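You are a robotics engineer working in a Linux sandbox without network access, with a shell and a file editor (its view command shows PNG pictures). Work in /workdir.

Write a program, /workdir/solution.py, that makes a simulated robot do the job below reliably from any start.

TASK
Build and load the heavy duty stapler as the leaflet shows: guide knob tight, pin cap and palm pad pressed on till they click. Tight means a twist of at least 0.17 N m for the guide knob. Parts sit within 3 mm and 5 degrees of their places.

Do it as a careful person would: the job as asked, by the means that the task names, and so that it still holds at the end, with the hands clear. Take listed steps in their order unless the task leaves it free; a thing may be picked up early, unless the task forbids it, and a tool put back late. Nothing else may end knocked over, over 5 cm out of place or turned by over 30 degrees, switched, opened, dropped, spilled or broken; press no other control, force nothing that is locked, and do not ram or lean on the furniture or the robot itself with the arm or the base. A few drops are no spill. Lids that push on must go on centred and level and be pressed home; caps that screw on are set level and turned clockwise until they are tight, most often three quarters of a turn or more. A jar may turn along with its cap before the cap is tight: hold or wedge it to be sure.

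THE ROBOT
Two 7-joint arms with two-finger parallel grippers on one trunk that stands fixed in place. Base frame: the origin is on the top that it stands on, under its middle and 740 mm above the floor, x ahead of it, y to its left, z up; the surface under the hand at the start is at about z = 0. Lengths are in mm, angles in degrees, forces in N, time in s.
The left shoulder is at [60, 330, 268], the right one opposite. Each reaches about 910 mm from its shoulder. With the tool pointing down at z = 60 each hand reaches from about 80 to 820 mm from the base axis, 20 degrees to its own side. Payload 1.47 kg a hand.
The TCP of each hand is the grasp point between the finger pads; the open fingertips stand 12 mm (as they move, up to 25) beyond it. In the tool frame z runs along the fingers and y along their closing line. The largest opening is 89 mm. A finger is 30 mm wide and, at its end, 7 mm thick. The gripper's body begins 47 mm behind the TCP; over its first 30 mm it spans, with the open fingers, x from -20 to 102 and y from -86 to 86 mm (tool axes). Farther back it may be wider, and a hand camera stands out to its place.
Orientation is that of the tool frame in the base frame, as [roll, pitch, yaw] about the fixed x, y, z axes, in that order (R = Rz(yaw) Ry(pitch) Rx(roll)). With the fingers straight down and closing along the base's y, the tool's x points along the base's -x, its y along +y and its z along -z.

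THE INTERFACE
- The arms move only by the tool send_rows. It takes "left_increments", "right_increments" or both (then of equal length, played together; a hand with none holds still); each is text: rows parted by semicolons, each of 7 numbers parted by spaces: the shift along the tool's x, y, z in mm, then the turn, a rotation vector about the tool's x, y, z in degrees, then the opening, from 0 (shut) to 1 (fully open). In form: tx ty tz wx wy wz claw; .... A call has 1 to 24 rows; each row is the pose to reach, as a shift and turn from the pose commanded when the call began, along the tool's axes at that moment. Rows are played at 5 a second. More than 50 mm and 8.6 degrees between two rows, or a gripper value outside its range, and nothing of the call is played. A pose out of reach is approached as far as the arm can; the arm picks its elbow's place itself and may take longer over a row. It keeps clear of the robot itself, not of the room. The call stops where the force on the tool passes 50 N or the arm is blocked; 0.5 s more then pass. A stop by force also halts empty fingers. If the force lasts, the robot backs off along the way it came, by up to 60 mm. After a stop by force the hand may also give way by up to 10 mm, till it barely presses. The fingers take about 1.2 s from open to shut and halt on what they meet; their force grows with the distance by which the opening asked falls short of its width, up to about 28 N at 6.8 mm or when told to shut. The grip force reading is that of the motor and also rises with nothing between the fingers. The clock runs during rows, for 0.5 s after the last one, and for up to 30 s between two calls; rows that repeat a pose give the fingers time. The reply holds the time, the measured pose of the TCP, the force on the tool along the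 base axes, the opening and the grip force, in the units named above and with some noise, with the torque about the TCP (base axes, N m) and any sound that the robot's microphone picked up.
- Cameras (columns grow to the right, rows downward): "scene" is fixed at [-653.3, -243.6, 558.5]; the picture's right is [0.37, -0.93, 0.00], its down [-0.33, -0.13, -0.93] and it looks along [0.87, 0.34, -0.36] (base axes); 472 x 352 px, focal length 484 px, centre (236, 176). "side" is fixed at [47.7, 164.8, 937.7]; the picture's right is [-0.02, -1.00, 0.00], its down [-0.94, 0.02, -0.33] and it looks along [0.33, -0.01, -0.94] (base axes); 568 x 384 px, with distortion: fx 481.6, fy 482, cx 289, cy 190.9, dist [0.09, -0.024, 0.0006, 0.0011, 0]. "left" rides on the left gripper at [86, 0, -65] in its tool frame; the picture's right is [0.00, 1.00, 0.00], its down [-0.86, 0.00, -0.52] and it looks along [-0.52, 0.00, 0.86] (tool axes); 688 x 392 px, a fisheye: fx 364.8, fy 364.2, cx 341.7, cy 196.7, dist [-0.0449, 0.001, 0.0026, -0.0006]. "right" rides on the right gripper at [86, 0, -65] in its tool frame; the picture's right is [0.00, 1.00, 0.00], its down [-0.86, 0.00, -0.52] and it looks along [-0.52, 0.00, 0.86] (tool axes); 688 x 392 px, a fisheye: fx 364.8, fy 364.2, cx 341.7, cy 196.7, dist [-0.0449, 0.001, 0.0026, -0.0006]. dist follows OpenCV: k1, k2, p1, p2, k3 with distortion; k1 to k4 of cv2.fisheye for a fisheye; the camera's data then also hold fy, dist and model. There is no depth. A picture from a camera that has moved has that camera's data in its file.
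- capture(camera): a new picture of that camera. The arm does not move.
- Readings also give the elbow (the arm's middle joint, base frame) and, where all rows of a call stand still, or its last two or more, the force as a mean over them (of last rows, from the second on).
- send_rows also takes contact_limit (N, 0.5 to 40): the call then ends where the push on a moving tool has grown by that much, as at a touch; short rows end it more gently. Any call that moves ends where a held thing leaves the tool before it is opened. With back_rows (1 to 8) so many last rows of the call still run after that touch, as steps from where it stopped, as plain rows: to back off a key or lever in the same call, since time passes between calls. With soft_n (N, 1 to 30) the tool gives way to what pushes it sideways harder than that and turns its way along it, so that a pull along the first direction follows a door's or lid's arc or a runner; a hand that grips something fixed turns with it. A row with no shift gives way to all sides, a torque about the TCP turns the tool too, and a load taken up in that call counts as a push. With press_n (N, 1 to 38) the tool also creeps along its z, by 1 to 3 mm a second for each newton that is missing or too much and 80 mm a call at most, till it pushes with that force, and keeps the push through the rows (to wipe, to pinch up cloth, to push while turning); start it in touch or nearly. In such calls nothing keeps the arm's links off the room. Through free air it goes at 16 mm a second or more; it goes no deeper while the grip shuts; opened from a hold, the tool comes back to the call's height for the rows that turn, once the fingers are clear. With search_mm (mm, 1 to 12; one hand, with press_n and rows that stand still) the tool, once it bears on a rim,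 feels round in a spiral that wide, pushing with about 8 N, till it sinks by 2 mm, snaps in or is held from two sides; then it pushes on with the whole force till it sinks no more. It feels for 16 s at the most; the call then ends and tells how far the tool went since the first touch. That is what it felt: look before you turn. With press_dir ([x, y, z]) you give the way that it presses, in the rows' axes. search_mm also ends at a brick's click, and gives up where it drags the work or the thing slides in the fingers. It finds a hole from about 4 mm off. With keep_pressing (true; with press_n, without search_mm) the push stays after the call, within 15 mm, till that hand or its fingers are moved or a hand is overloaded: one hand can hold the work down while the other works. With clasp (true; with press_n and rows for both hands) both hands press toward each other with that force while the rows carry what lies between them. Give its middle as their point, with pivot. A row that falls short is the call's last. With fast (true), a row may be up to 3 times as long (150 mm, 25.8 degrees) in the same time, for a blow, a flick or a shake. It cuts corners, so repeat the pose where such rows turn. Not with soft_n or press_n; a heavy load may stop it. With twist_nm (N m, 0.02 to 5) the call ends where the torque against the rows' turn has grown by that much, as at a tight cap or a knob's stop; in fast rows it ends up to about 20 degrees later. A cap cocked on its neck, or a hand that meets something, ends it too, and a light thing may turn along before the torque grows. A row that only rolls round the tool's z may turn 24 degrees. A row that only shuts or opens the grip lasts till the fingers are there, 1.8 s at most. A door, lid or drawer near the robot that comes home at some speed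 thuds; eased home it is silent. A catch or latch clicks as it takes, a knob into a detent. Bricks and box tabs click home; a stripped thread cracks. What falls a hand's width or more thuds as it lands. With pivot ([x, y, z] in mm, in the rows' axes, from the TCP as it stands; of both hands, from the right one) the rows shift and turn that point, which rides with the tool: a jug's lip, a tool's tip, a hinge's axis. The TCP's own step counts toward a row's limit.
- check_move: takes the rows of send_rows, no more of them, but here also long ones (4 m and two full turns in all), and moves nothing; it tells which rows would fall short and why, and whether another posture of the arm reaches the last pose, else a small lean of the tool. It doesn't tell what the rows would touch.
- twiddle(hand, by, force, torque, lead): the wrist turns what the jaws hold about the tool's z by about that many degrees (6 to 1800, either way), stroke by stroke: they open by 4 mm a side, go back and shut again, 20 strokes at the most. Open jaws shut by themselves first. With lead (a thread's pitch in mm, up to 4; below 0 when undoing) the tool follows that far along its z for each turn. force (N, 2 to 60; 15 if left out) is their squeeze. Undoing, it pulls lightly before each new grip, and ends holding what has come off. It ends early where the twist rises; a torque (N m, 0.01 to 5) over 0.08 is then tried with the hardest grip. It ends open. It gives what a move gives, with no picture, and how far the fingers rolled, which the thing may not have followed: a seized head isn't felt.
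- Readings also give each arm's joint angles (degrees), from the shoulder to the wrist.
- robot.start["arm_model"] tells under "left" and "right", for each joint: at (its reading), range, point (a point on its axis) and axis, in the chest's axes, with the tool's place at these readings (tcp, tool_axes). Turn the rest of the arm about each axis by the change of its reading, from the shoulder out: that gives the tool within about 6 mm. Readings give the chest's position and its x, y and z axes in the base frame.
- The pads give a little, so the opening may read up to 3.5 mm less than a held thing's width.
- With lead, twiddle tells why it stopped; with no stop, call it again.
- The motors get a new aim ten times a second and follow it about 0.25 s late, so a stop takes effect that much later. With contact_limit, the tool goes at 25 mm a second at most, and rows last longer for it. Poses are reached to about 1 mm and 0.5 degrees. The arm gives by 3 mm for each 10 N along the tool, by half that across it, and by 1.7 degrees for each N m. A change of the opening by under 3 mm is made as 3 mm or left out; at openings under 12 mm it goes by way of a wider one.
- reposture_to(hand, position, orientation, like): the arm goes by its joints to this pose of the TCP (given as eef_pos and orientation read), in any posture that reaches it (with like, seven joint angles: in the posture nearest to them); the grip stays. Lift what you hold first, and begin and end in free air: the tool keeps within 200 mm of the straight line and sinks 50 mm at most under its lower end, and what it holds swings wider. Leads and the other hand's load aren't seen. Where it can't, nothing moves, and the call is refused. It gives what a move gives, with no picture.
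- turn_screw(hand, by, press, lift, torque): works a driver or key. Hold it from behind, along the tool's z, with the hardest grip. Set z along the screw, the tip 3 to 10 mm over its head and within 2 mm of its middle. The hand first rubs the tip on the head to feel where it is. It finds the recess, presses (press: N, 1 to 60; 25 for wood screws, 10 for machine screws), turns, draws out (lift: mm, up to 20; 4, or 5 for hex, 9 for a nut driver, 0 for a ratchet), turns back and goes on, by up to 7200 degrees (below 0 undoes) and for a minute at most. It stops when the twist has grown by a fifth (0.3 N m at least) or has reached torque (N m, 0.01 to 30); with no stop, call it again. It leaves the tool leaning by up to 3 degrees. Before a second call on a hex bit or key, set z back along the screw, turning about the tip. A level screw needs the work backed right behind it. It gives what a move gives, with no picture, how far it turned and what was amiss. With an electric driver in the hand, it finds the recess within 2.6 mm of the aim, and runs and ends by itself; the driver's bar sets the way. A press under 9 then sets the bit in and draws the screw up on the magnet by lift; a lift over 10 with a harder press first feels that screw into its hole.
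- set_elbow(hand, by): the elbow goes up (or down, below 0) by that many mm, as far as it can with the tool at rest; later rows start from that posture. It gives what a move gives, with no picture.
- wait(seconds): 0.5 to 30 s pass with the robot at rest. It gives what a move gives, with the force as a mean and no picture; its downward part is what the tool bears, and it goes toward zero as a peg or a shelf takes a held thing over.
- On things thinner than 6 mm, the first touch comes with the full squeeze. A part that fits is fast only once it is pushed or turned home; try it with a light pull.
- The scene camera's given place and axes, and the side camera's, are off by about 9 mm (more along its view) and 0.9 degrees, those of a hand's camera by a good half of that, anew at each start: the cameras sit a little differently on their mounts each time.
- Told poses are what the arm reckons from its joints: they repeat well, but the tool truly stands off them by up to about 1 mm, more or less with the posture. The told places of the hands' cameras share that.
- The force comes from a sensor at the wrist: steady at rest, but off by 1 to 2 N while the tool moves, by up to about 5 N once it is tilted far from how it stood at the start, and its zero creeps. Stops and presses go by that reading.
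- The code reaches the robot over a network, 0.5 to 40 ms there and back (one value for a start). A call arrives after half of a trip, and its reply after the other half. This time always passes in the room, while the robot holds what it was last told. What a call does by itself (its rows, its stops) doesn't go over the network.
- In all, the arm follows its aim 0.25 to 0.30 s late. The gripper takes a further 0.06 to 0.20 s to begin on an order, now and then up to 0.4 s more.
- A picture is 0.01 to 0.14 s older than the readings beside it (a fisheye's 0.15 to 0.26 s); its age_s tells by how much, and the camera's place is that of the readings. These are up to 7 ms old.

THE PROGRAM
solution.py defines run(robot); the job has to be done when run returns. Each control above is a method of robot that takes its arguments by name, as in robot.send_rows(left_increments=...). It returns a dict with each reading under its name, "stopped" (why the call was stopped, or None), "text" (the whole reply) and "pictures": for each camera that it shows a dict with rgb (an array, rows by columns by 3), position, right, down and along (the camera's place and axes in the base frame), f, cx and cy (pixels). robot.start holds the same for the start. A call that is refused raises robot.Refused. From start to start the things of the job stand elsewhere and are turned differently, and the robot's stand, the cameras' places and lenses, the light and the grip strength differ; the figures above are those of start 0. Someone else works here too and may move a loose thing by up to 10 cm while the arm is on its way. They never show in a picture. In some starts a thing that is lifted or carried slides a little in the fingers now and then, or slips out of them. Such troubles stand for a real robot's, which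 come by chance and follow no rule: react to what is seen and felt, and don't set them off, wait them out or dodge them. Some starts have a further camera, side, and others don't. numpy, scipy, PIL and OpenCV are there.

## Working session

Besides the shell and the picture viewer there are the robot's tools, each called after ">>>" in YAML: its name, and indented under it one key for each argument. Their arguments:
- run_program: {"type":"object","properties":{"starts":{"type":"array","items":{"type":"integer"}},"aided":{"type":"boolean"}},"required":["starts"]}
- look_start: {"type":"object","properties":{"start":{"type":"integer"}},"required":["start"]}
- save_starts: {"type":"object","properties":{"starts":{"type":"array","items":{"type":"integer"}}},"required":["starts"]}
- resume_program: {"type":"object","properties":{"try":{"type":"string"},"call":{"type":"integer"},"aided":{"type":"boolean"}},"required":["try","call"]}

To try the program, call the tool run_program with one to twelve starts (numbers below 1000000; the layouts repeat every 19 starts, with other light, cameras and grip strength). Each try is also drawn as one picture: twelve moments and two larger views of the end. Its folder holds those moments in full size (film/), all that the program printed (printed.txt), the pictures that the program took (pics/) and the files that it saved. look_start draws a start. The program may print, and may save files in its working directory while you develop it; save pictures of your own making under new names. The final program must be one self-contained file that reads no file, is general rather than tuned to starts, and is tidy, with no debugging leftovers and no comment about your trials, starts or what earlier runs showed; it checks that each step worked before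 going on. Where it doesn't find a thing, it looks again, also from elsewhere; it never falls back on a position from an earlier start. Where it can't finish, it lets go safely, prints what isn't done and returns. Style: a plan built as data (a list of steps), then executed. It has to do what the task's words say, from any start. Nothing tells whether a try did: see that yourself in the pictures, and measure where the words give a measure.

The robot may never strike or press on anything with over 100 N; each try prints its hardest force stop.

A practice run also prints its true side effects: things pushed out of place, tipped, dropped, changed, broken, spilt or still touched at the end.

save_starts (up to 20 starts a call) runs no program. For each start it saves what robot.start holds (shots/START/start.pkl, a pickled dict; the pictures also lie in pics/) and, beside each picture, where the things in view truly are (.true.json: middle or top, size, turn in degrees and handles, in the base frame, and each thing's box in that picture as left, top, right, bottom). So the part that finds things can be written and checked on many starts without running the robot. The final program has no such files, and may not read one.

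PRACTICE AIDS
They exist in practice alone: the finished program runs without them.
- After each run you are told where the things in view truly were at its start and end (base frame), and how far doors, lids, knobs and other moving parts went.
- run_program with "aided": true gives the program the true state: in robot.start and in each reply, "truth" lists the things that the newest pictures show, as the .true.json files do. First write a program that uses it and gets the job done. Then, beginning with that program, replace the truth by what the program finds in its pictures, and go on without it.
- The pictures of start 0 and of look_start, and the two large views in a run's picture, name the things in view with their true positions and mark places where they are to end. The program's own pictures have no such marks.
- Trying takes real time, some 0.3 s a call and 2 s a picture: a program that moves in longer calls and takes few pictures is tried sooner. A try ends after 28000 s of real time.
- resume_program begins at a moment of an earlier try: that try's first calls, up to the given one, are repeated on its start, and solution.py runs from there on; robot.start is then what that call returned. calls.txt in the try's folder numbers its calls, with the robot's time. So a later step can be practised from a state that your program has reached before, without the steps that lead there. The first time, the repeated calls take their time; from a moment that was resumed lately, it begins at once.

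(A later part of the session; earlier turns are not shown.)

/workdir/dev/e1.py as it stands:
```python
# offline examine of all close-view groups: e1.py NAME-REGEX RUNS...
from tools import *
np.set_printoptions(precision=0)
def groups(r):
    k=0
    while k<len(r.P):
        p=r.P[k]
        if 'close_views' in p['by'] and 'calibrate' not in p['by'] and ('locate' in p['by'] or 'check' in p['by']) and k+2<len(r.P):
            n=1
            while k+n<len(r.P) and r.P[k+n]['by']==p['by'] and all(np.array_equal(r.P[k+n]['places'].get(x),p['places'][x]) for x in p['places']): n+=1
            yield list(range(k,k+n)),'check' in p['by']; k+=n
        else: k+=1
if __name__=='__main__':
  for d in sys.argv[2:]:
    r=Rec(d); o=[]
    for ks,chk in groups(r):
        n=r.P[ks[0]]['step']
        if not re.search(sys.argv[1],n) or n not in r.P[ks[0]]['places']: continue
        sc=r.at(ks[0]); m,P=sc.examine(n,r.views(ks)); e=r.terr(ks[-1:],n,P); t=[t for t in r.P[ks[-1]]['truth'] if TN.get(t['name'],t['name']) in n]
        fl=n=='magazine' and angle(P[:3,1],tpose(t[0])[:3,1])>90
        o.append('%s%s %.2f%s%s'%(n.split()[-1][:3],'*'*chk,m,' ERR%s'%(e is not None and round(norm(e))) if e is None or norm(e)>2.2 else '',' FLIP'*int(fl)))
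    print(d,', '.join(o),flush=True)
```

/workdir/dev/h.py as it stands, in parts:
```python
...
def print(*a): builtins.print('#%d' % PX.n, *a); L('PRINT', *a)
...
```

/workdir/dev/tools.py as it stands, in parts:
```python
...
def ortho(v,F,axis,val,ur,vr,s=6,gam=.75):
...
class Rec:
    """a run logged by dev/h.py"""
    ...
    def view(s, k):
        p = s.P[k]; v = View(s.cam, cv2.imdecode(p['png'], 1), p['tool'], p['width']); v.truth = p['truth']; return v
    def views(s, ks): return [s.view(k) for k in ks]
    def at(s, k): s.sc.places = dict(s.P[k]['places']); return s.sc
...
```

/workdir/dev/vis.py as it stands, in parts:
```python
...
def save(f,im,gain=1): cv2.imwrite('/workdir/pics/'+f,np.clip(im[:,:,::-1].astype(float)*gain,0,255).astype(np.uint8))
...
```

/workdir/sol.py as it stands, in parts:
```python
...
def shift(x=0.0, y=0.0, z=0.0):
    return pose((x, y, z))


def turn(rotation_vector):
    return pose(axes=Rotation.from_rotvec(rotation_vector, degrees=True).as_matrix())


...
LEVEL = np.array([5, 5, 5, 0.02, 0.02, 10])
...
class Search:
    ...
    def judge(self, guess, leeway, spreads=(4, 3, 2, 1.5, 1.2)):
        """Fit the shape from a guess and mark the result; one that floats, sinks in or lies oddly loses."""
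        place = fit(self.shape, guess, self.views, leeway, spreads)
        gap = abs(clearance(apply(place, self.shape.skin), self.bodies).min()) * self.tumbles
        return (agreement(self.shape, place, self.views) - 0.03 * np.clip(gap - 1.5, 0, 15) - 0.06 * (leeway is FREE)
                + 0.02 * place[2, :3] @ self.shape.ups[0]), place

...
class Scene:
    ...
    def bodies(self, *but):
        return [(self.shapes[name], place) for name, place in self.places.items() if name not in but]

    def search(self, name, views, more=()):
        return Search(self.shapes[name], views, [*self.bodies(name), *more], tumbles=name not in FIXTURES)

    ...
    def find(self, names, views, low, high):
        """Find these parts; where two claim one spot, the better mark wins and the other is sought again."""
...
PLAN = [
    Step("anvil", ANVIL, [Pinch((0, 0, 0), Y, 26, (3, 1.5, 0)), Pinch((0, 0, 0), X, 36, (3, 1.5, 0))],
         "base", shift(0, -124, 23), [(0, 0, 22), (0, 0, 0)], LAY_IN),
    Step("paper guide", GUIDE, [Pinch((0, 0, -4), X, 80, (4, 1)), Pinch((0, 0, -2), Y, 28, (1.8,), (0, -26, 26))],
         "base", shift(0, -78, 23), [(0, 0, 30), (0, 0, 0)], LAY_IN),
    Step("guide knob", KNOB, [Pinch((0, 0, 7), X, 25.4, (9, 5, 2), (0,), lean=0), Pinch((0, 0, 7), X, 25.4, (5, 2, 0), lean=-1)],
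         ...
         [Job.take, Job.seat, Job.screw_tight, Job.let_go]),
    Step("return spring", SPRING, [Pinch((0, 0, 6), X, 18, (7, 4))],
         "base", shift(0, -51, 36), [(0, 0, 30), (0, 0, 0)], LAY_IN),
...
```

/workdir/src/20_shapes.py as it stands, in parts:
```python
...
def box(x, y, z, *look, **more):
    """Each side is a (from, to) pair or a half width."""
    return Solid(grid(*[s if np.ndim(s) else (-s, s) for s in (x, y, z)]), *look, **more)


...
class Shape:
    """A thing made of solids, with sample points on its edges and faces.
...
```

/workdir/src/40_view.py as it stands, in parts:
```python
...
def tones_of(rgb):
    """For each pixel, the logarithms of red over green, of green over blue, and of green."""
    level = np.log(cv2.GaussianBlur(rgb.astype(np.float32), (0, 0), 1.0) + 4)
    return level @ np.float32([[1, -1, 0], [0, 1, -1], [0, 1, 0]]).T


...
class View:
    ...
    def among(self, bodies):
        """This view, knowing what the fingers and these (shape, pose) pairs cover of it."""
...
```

View /workdir/pics/a.png

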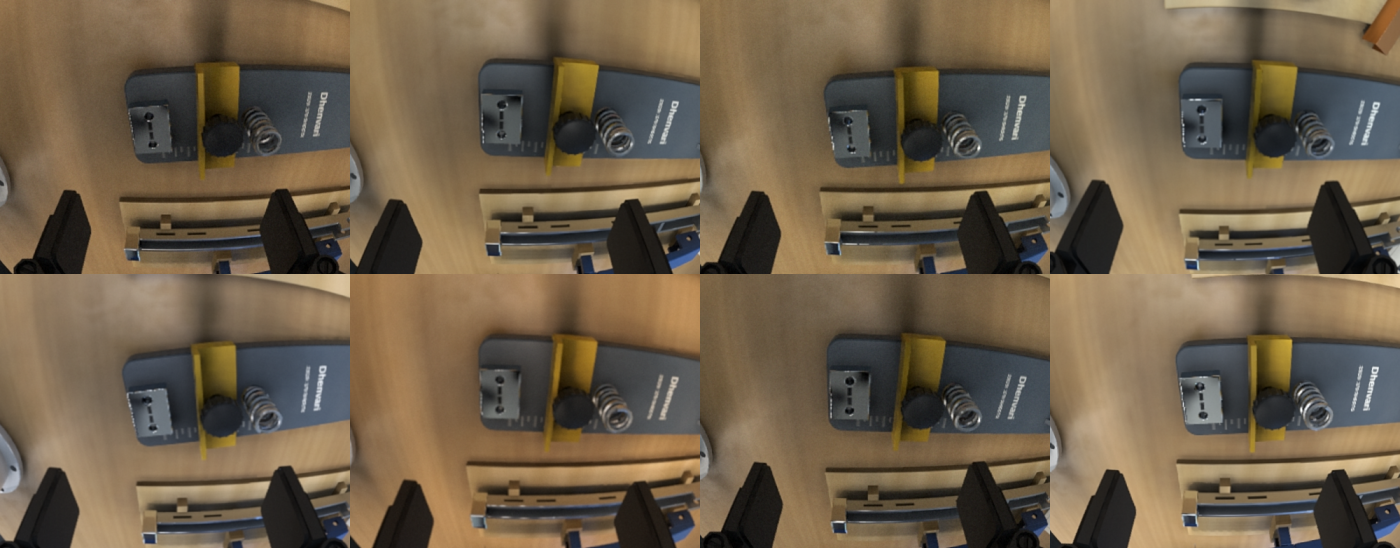

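```bash
cd /workdir && cat > /tmp/a.py <<'E'
DECK=Shape([box(33,136,(18,18.2),"deck",edged=False)],spacing=20)
ims=[]
for d,st,by,j in [('029_0','return spring','check',0),('029_1','anvil','check',2),('029_2','return spring','check',1),('029_3','anvil','check',1),('029_4','magazine','check',0),('029_7','magazine','check',2),('029_10','anvil','check',0),('029_16','anvil','survey',2)]:
    r=Rec(d); k=r.find(st,by)[j]; sc=r.at(k); B=sc.places.get('base',r.P[20]['places']['base']); sc.places['base']=B
    v0=r.view(k); v=v0.among(sc.bodies(st,'anvil')); dd=v0.among([(DECK,B)])
    m=cv2.erode(np.uint8(dd.taken['deck']&(dd.depth<=v.depth+.1)&~dd.taken['black']),None)>0
    lev=tones_of(v.rgb)[::2,::2,2]; yx=np.argwhere(m)/100; A=np.c_[np.ones(len(yx)),yx,yx[:,1]**2]; l=lev[m]; res=l-np.median(l)
    for _ in range(6):
        w=1/(1+(res/.06)**2); res=l-A@np.linalg.lstsq(A*w[:,None],l*w,rcond=None)[0]
    o=np.zeros(lev.shape); o[m]=res; print(d,np.median(abs(res)))
    im=v.rgb[::2,::2].copy(); e=np.clip(o/.4,-1,1)[...,None]; c=255*(1-np.maximum(e,0)*(0,1,1)-np.maximum(-e,0)*(1,1,0)); 
    ims.append(np.vstack([im,np.where(m[...,None],c,im).astype(np.uint8)]))
save('a.png',np.vstack([np.hstack(ims[:4]),np.hstack(ims[4:])]))
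E
dev/py < /tmp/a.py
```

```text
029_0 0.10366372715452599
029_1 0.07231344043352905
029_2 0.09607256111875273
029_3 0.0914350685930243
029_4 0.1714122513080376
029_7 0.20018823446500322
029_10 0.03267059323349075
029_16 0.05875679644361664
```

View /workdir/pics/a.png

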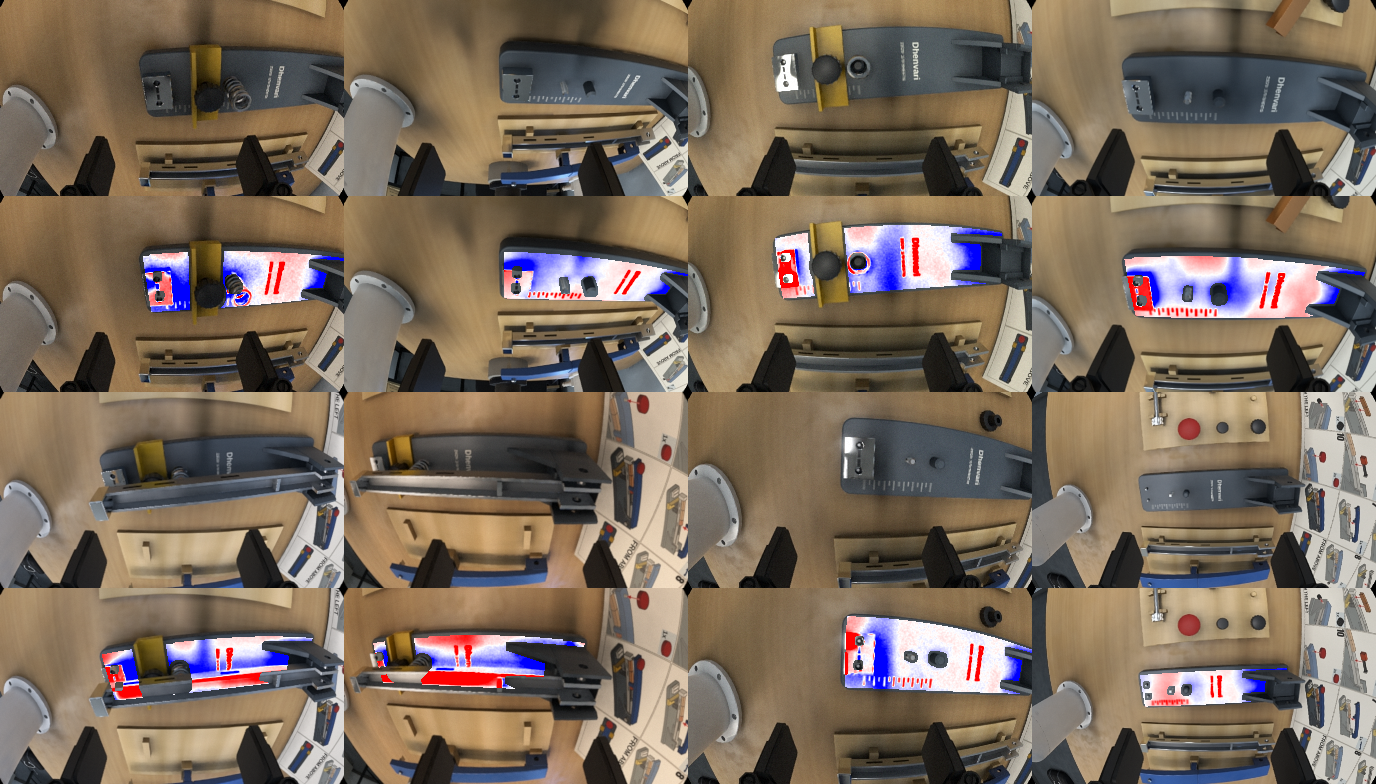

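```bash
cd /workdir && cat > /tmp/a.py <<'E'
ims=[]
for d,st,by,j in [('029_0','return spring','check',0),('029_1','anvil','check',2),('029_2','return spring','check',1),('029_3','anvil','check',1),('029_4','magazine','check',0),('029_7','anvil','check',2),('029_10','anvil','check',0),('029_10','pin cap','survey',2)]:
    r=Rec(d); k=r.find(st,by)[j]; sc=r.at(k); B=sc.places.get('base',r.P[20]['places']['base']); sc.places['base']=B
    v0=r.view(k); v=v0.among(sc.bodies(st,'anvil'))
    s=np.hypot(v.slopes[0][...,0],v.slopes[1][...,0]); print(d,np.median(s),v.grain)
    e=np.uint8((s>2+1.5*np.median(s))&(cv2.dilate(v.known_edges,None)==0))
    b=cv2.morphologyEx(e,cv2.MORPH_CLOSE,cv2.getStructuringElement(cv2.MORPH_ELLIPSE,(31,31)))
    m=cv2.resize(np.uint8(v.taken['grey']),None,fx=2,fy=2,interpolation=0)>0
    im=v.rgb.copy(); im[m]=(np.stack([e*255,b*160,b*160],-1))[m]
    ims.append(np.vstack([v.rgb[60:260:1,200:688],im[60:260,200:688]]))
save('a.png',cv2.resize(np.vstack([np.hstack(ims[:4]),np.hstack(ims[4:])]),None,fx=.7,fy=.7,interpolation=cv2.INTER_AREA))
E
dev/py < /tmp/a.py
```

```text
029_0 1.2606413 1.108725
029_1 0.8768649 0.70239866
029_2 1.3755922 1.1345022
029_3 0.899317 0.6295024
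029_4 1.0795217 0.7659202
029_7 0.98031545 0.7919328
029_10 1.1476821 1.0221512
029_10 1.2947552 1.1342151
```

View /workdir/pics/a.png

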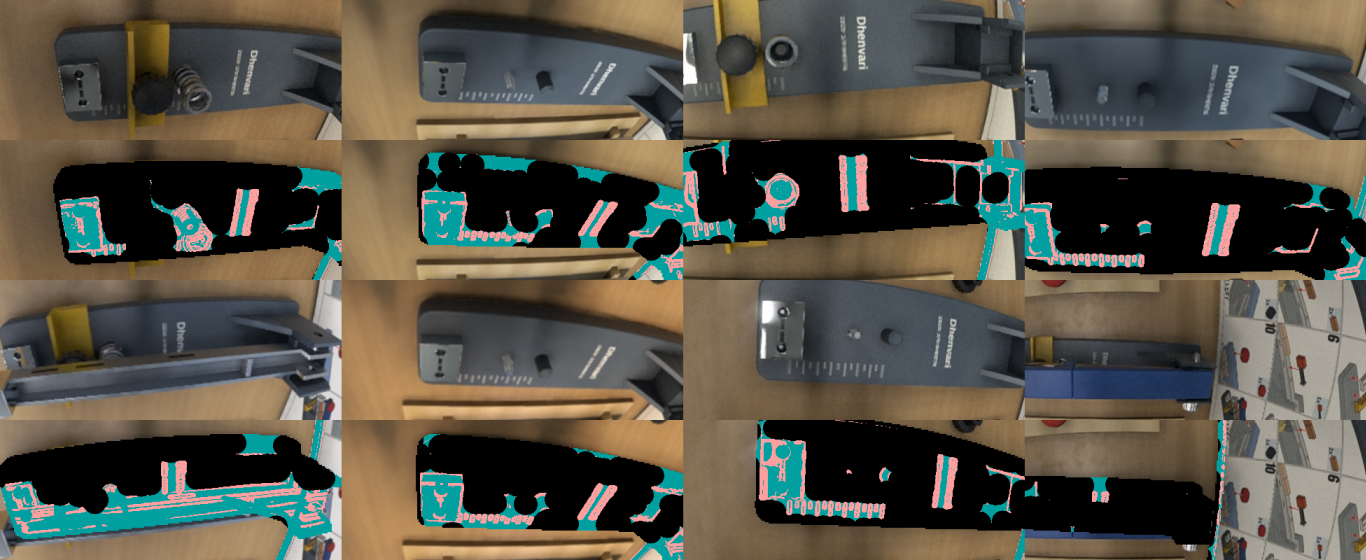

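```bash
cd /workdir && cat > /tmp/a.py <<'E'
from e1 import groups
import collections
B=collections.defaultdict(list); M=collections.defaultdict(list)
for d in ['029_1','029_2','029_4','029_10','029_16']:
    r=Rec(d); names=[s.name for s in PLAN]
    for ks,chk in groups(r):
        if not chk: continue
        n=r.P[ks[0]]['step']; sc=r.at(min(ks[-1]+1,len(r.P)-1)); V=r.views(ks); b=sc.places['base']; s=sc.search('base',V); i=names.index(n)
        B[n].append([s.judge(b@m,LEVEL)[0] for m in (shift(),shift(y=12),shift(y=-40),shift(20,20))])
        for j,st in enumerate(PLAN):
            if j<i or (j>i and j<=i+2):
                H=(b@STEP[st.on].home if st.on!='base' else b)@st.home
                M[st.name,j<i].append((sc.search(st.name,V).judge(H,LEVEL)[0],n))
for n,v in B.items(): print(n,np.min(v,0)[:1].round(2)*100,np.max(v,0)[1:]*100)
for s in PLAN: print(s.name,'present',[(round(m,2),n[-5:]) for m,n in sorted(M[s.name,True])[:5]],'absent',[round(m,2) for m,n in sorted(M[s.name,False])[::-2]])
r=Rec('029_16'); ks=r.find('anvil','calibrate'); save('a.png',ortho(r.view(ks[-2]),r.P[20]['places']['base']@turn(90*Z),'z',18,(-141,101),(-38,38),s=5))
E
dev/py < /tmp/a.py | sed 's/np.float64//g'
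```

```text
anvil [95.] [75. 46. -4.]
paper guide [89.] [71. 40. -4.]
guide knob [95.] [72. 40. -5.]
return spring [98.] [71. 38. -7.]
magazine [84.] [ 65.  37. -17.]
front strip [90.] [ 67.  33. -15.]
rear strip [89.] [ 70.  34. -15.]
pusher [84.] [ 64.  38. -17.]
lever [78.] [ 60.  39. -26.]
hinge pin [73.] [ 52.  39. -15.]
pin cap [76.] [53. 42. -9.]
palm pad [87.] [ 83.  30. -22.]
anvil present [((0.5), 'lever'), ((0.51), 'm pad'), ((0.54), 'm pad'), ((0.56), 'usher'), ((0.57), 'azine')] absent []
paper guide present [((0.65), 'strip'), ((0.67), 'e pin'), ((0.68), 'strip'), ((0.69), 'strip'), ((0.7), 'lever')] absent [(-0.42), (-0.43), (-0.43)]
guide knob present [((0.16), 'e pin'), ((0.16), 'e pin'), ((0.25), 'e pin'), ((0.28), 'n cap'), ((0.31), 'n cap')] absent [(0.08), (0.06), (0.05), (0.04), (0.03)]
return spring present [((0.27), 'azine'), ((0.28), 'azine'), ((0.29), 'azine'), ((0.3), 'azine'), ((0.33), 'azine')] absent [(0.06), (0.04), (0.03), (0.01), (-0.01)]
magazine present [((0.17), 'e pin'), ((0.2), 'lever'), ((0.23), 'e pin'), ((0.24), 'lever'), ((0.25), 'n cap')] absent [(0.01), (0.0), (-0.02), (-0.14), (-0.15)]
front strip present [((0.21), 'e pin'), ((0.28), 'e pin'), ((0.31), 'lever'), ((0.32), 'lever'), ((0.33), 'e pin')] absent [(-0.18), (-0.28), (-0.3), (-0.36), (-0.67), (-0.68)]
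rear strip present [((0.05), 'lever'), ((0.06), 'e pin'), ((0.06), 'n cap'), ((0.07), 'e pin'), ((0.08), 'e pin')] absent [(-0.11), (-0.16), (-0.28), (-0.29), (-0.3), (-0.31)]
pusher present [((0.02), 'lever'), ((0.02), 'lever'), ((0.02), 'lever'), ((0.02), 'e pin'), ((0.04), 'lever')] absent [(0.06), (-0.08), (-0.13), (-0.17), (-0.17)]
lever present [((0.92), 'e pin'), ((0.92), 'e pin'), ((0.94), 'n cap'), ((0.96), 'e pin'), ((0.98), 'm pad')] absent [(-0.28), (-0.3), (-0.31), (-0.31), (-0.32)]
hinge pin present [((0.32), 'm pad'), ((0.4), 'n cap'), ((0.44), 'm pad'), ((0.45), 'n cap'), ((0.48), 'n cap')] absent [(0.03), (-0.04), (-0.06), (-0.13), (-0.14)]
pin cap present [((1.03), 'm pad'), ((1.13), 'm pad')] absent [(0.06), (-0.01), (-0.04), (-0.08), (-0.11)]
palm pad present [] absent [(0.15), (0.04), (-0.01), (-0.09)]
```

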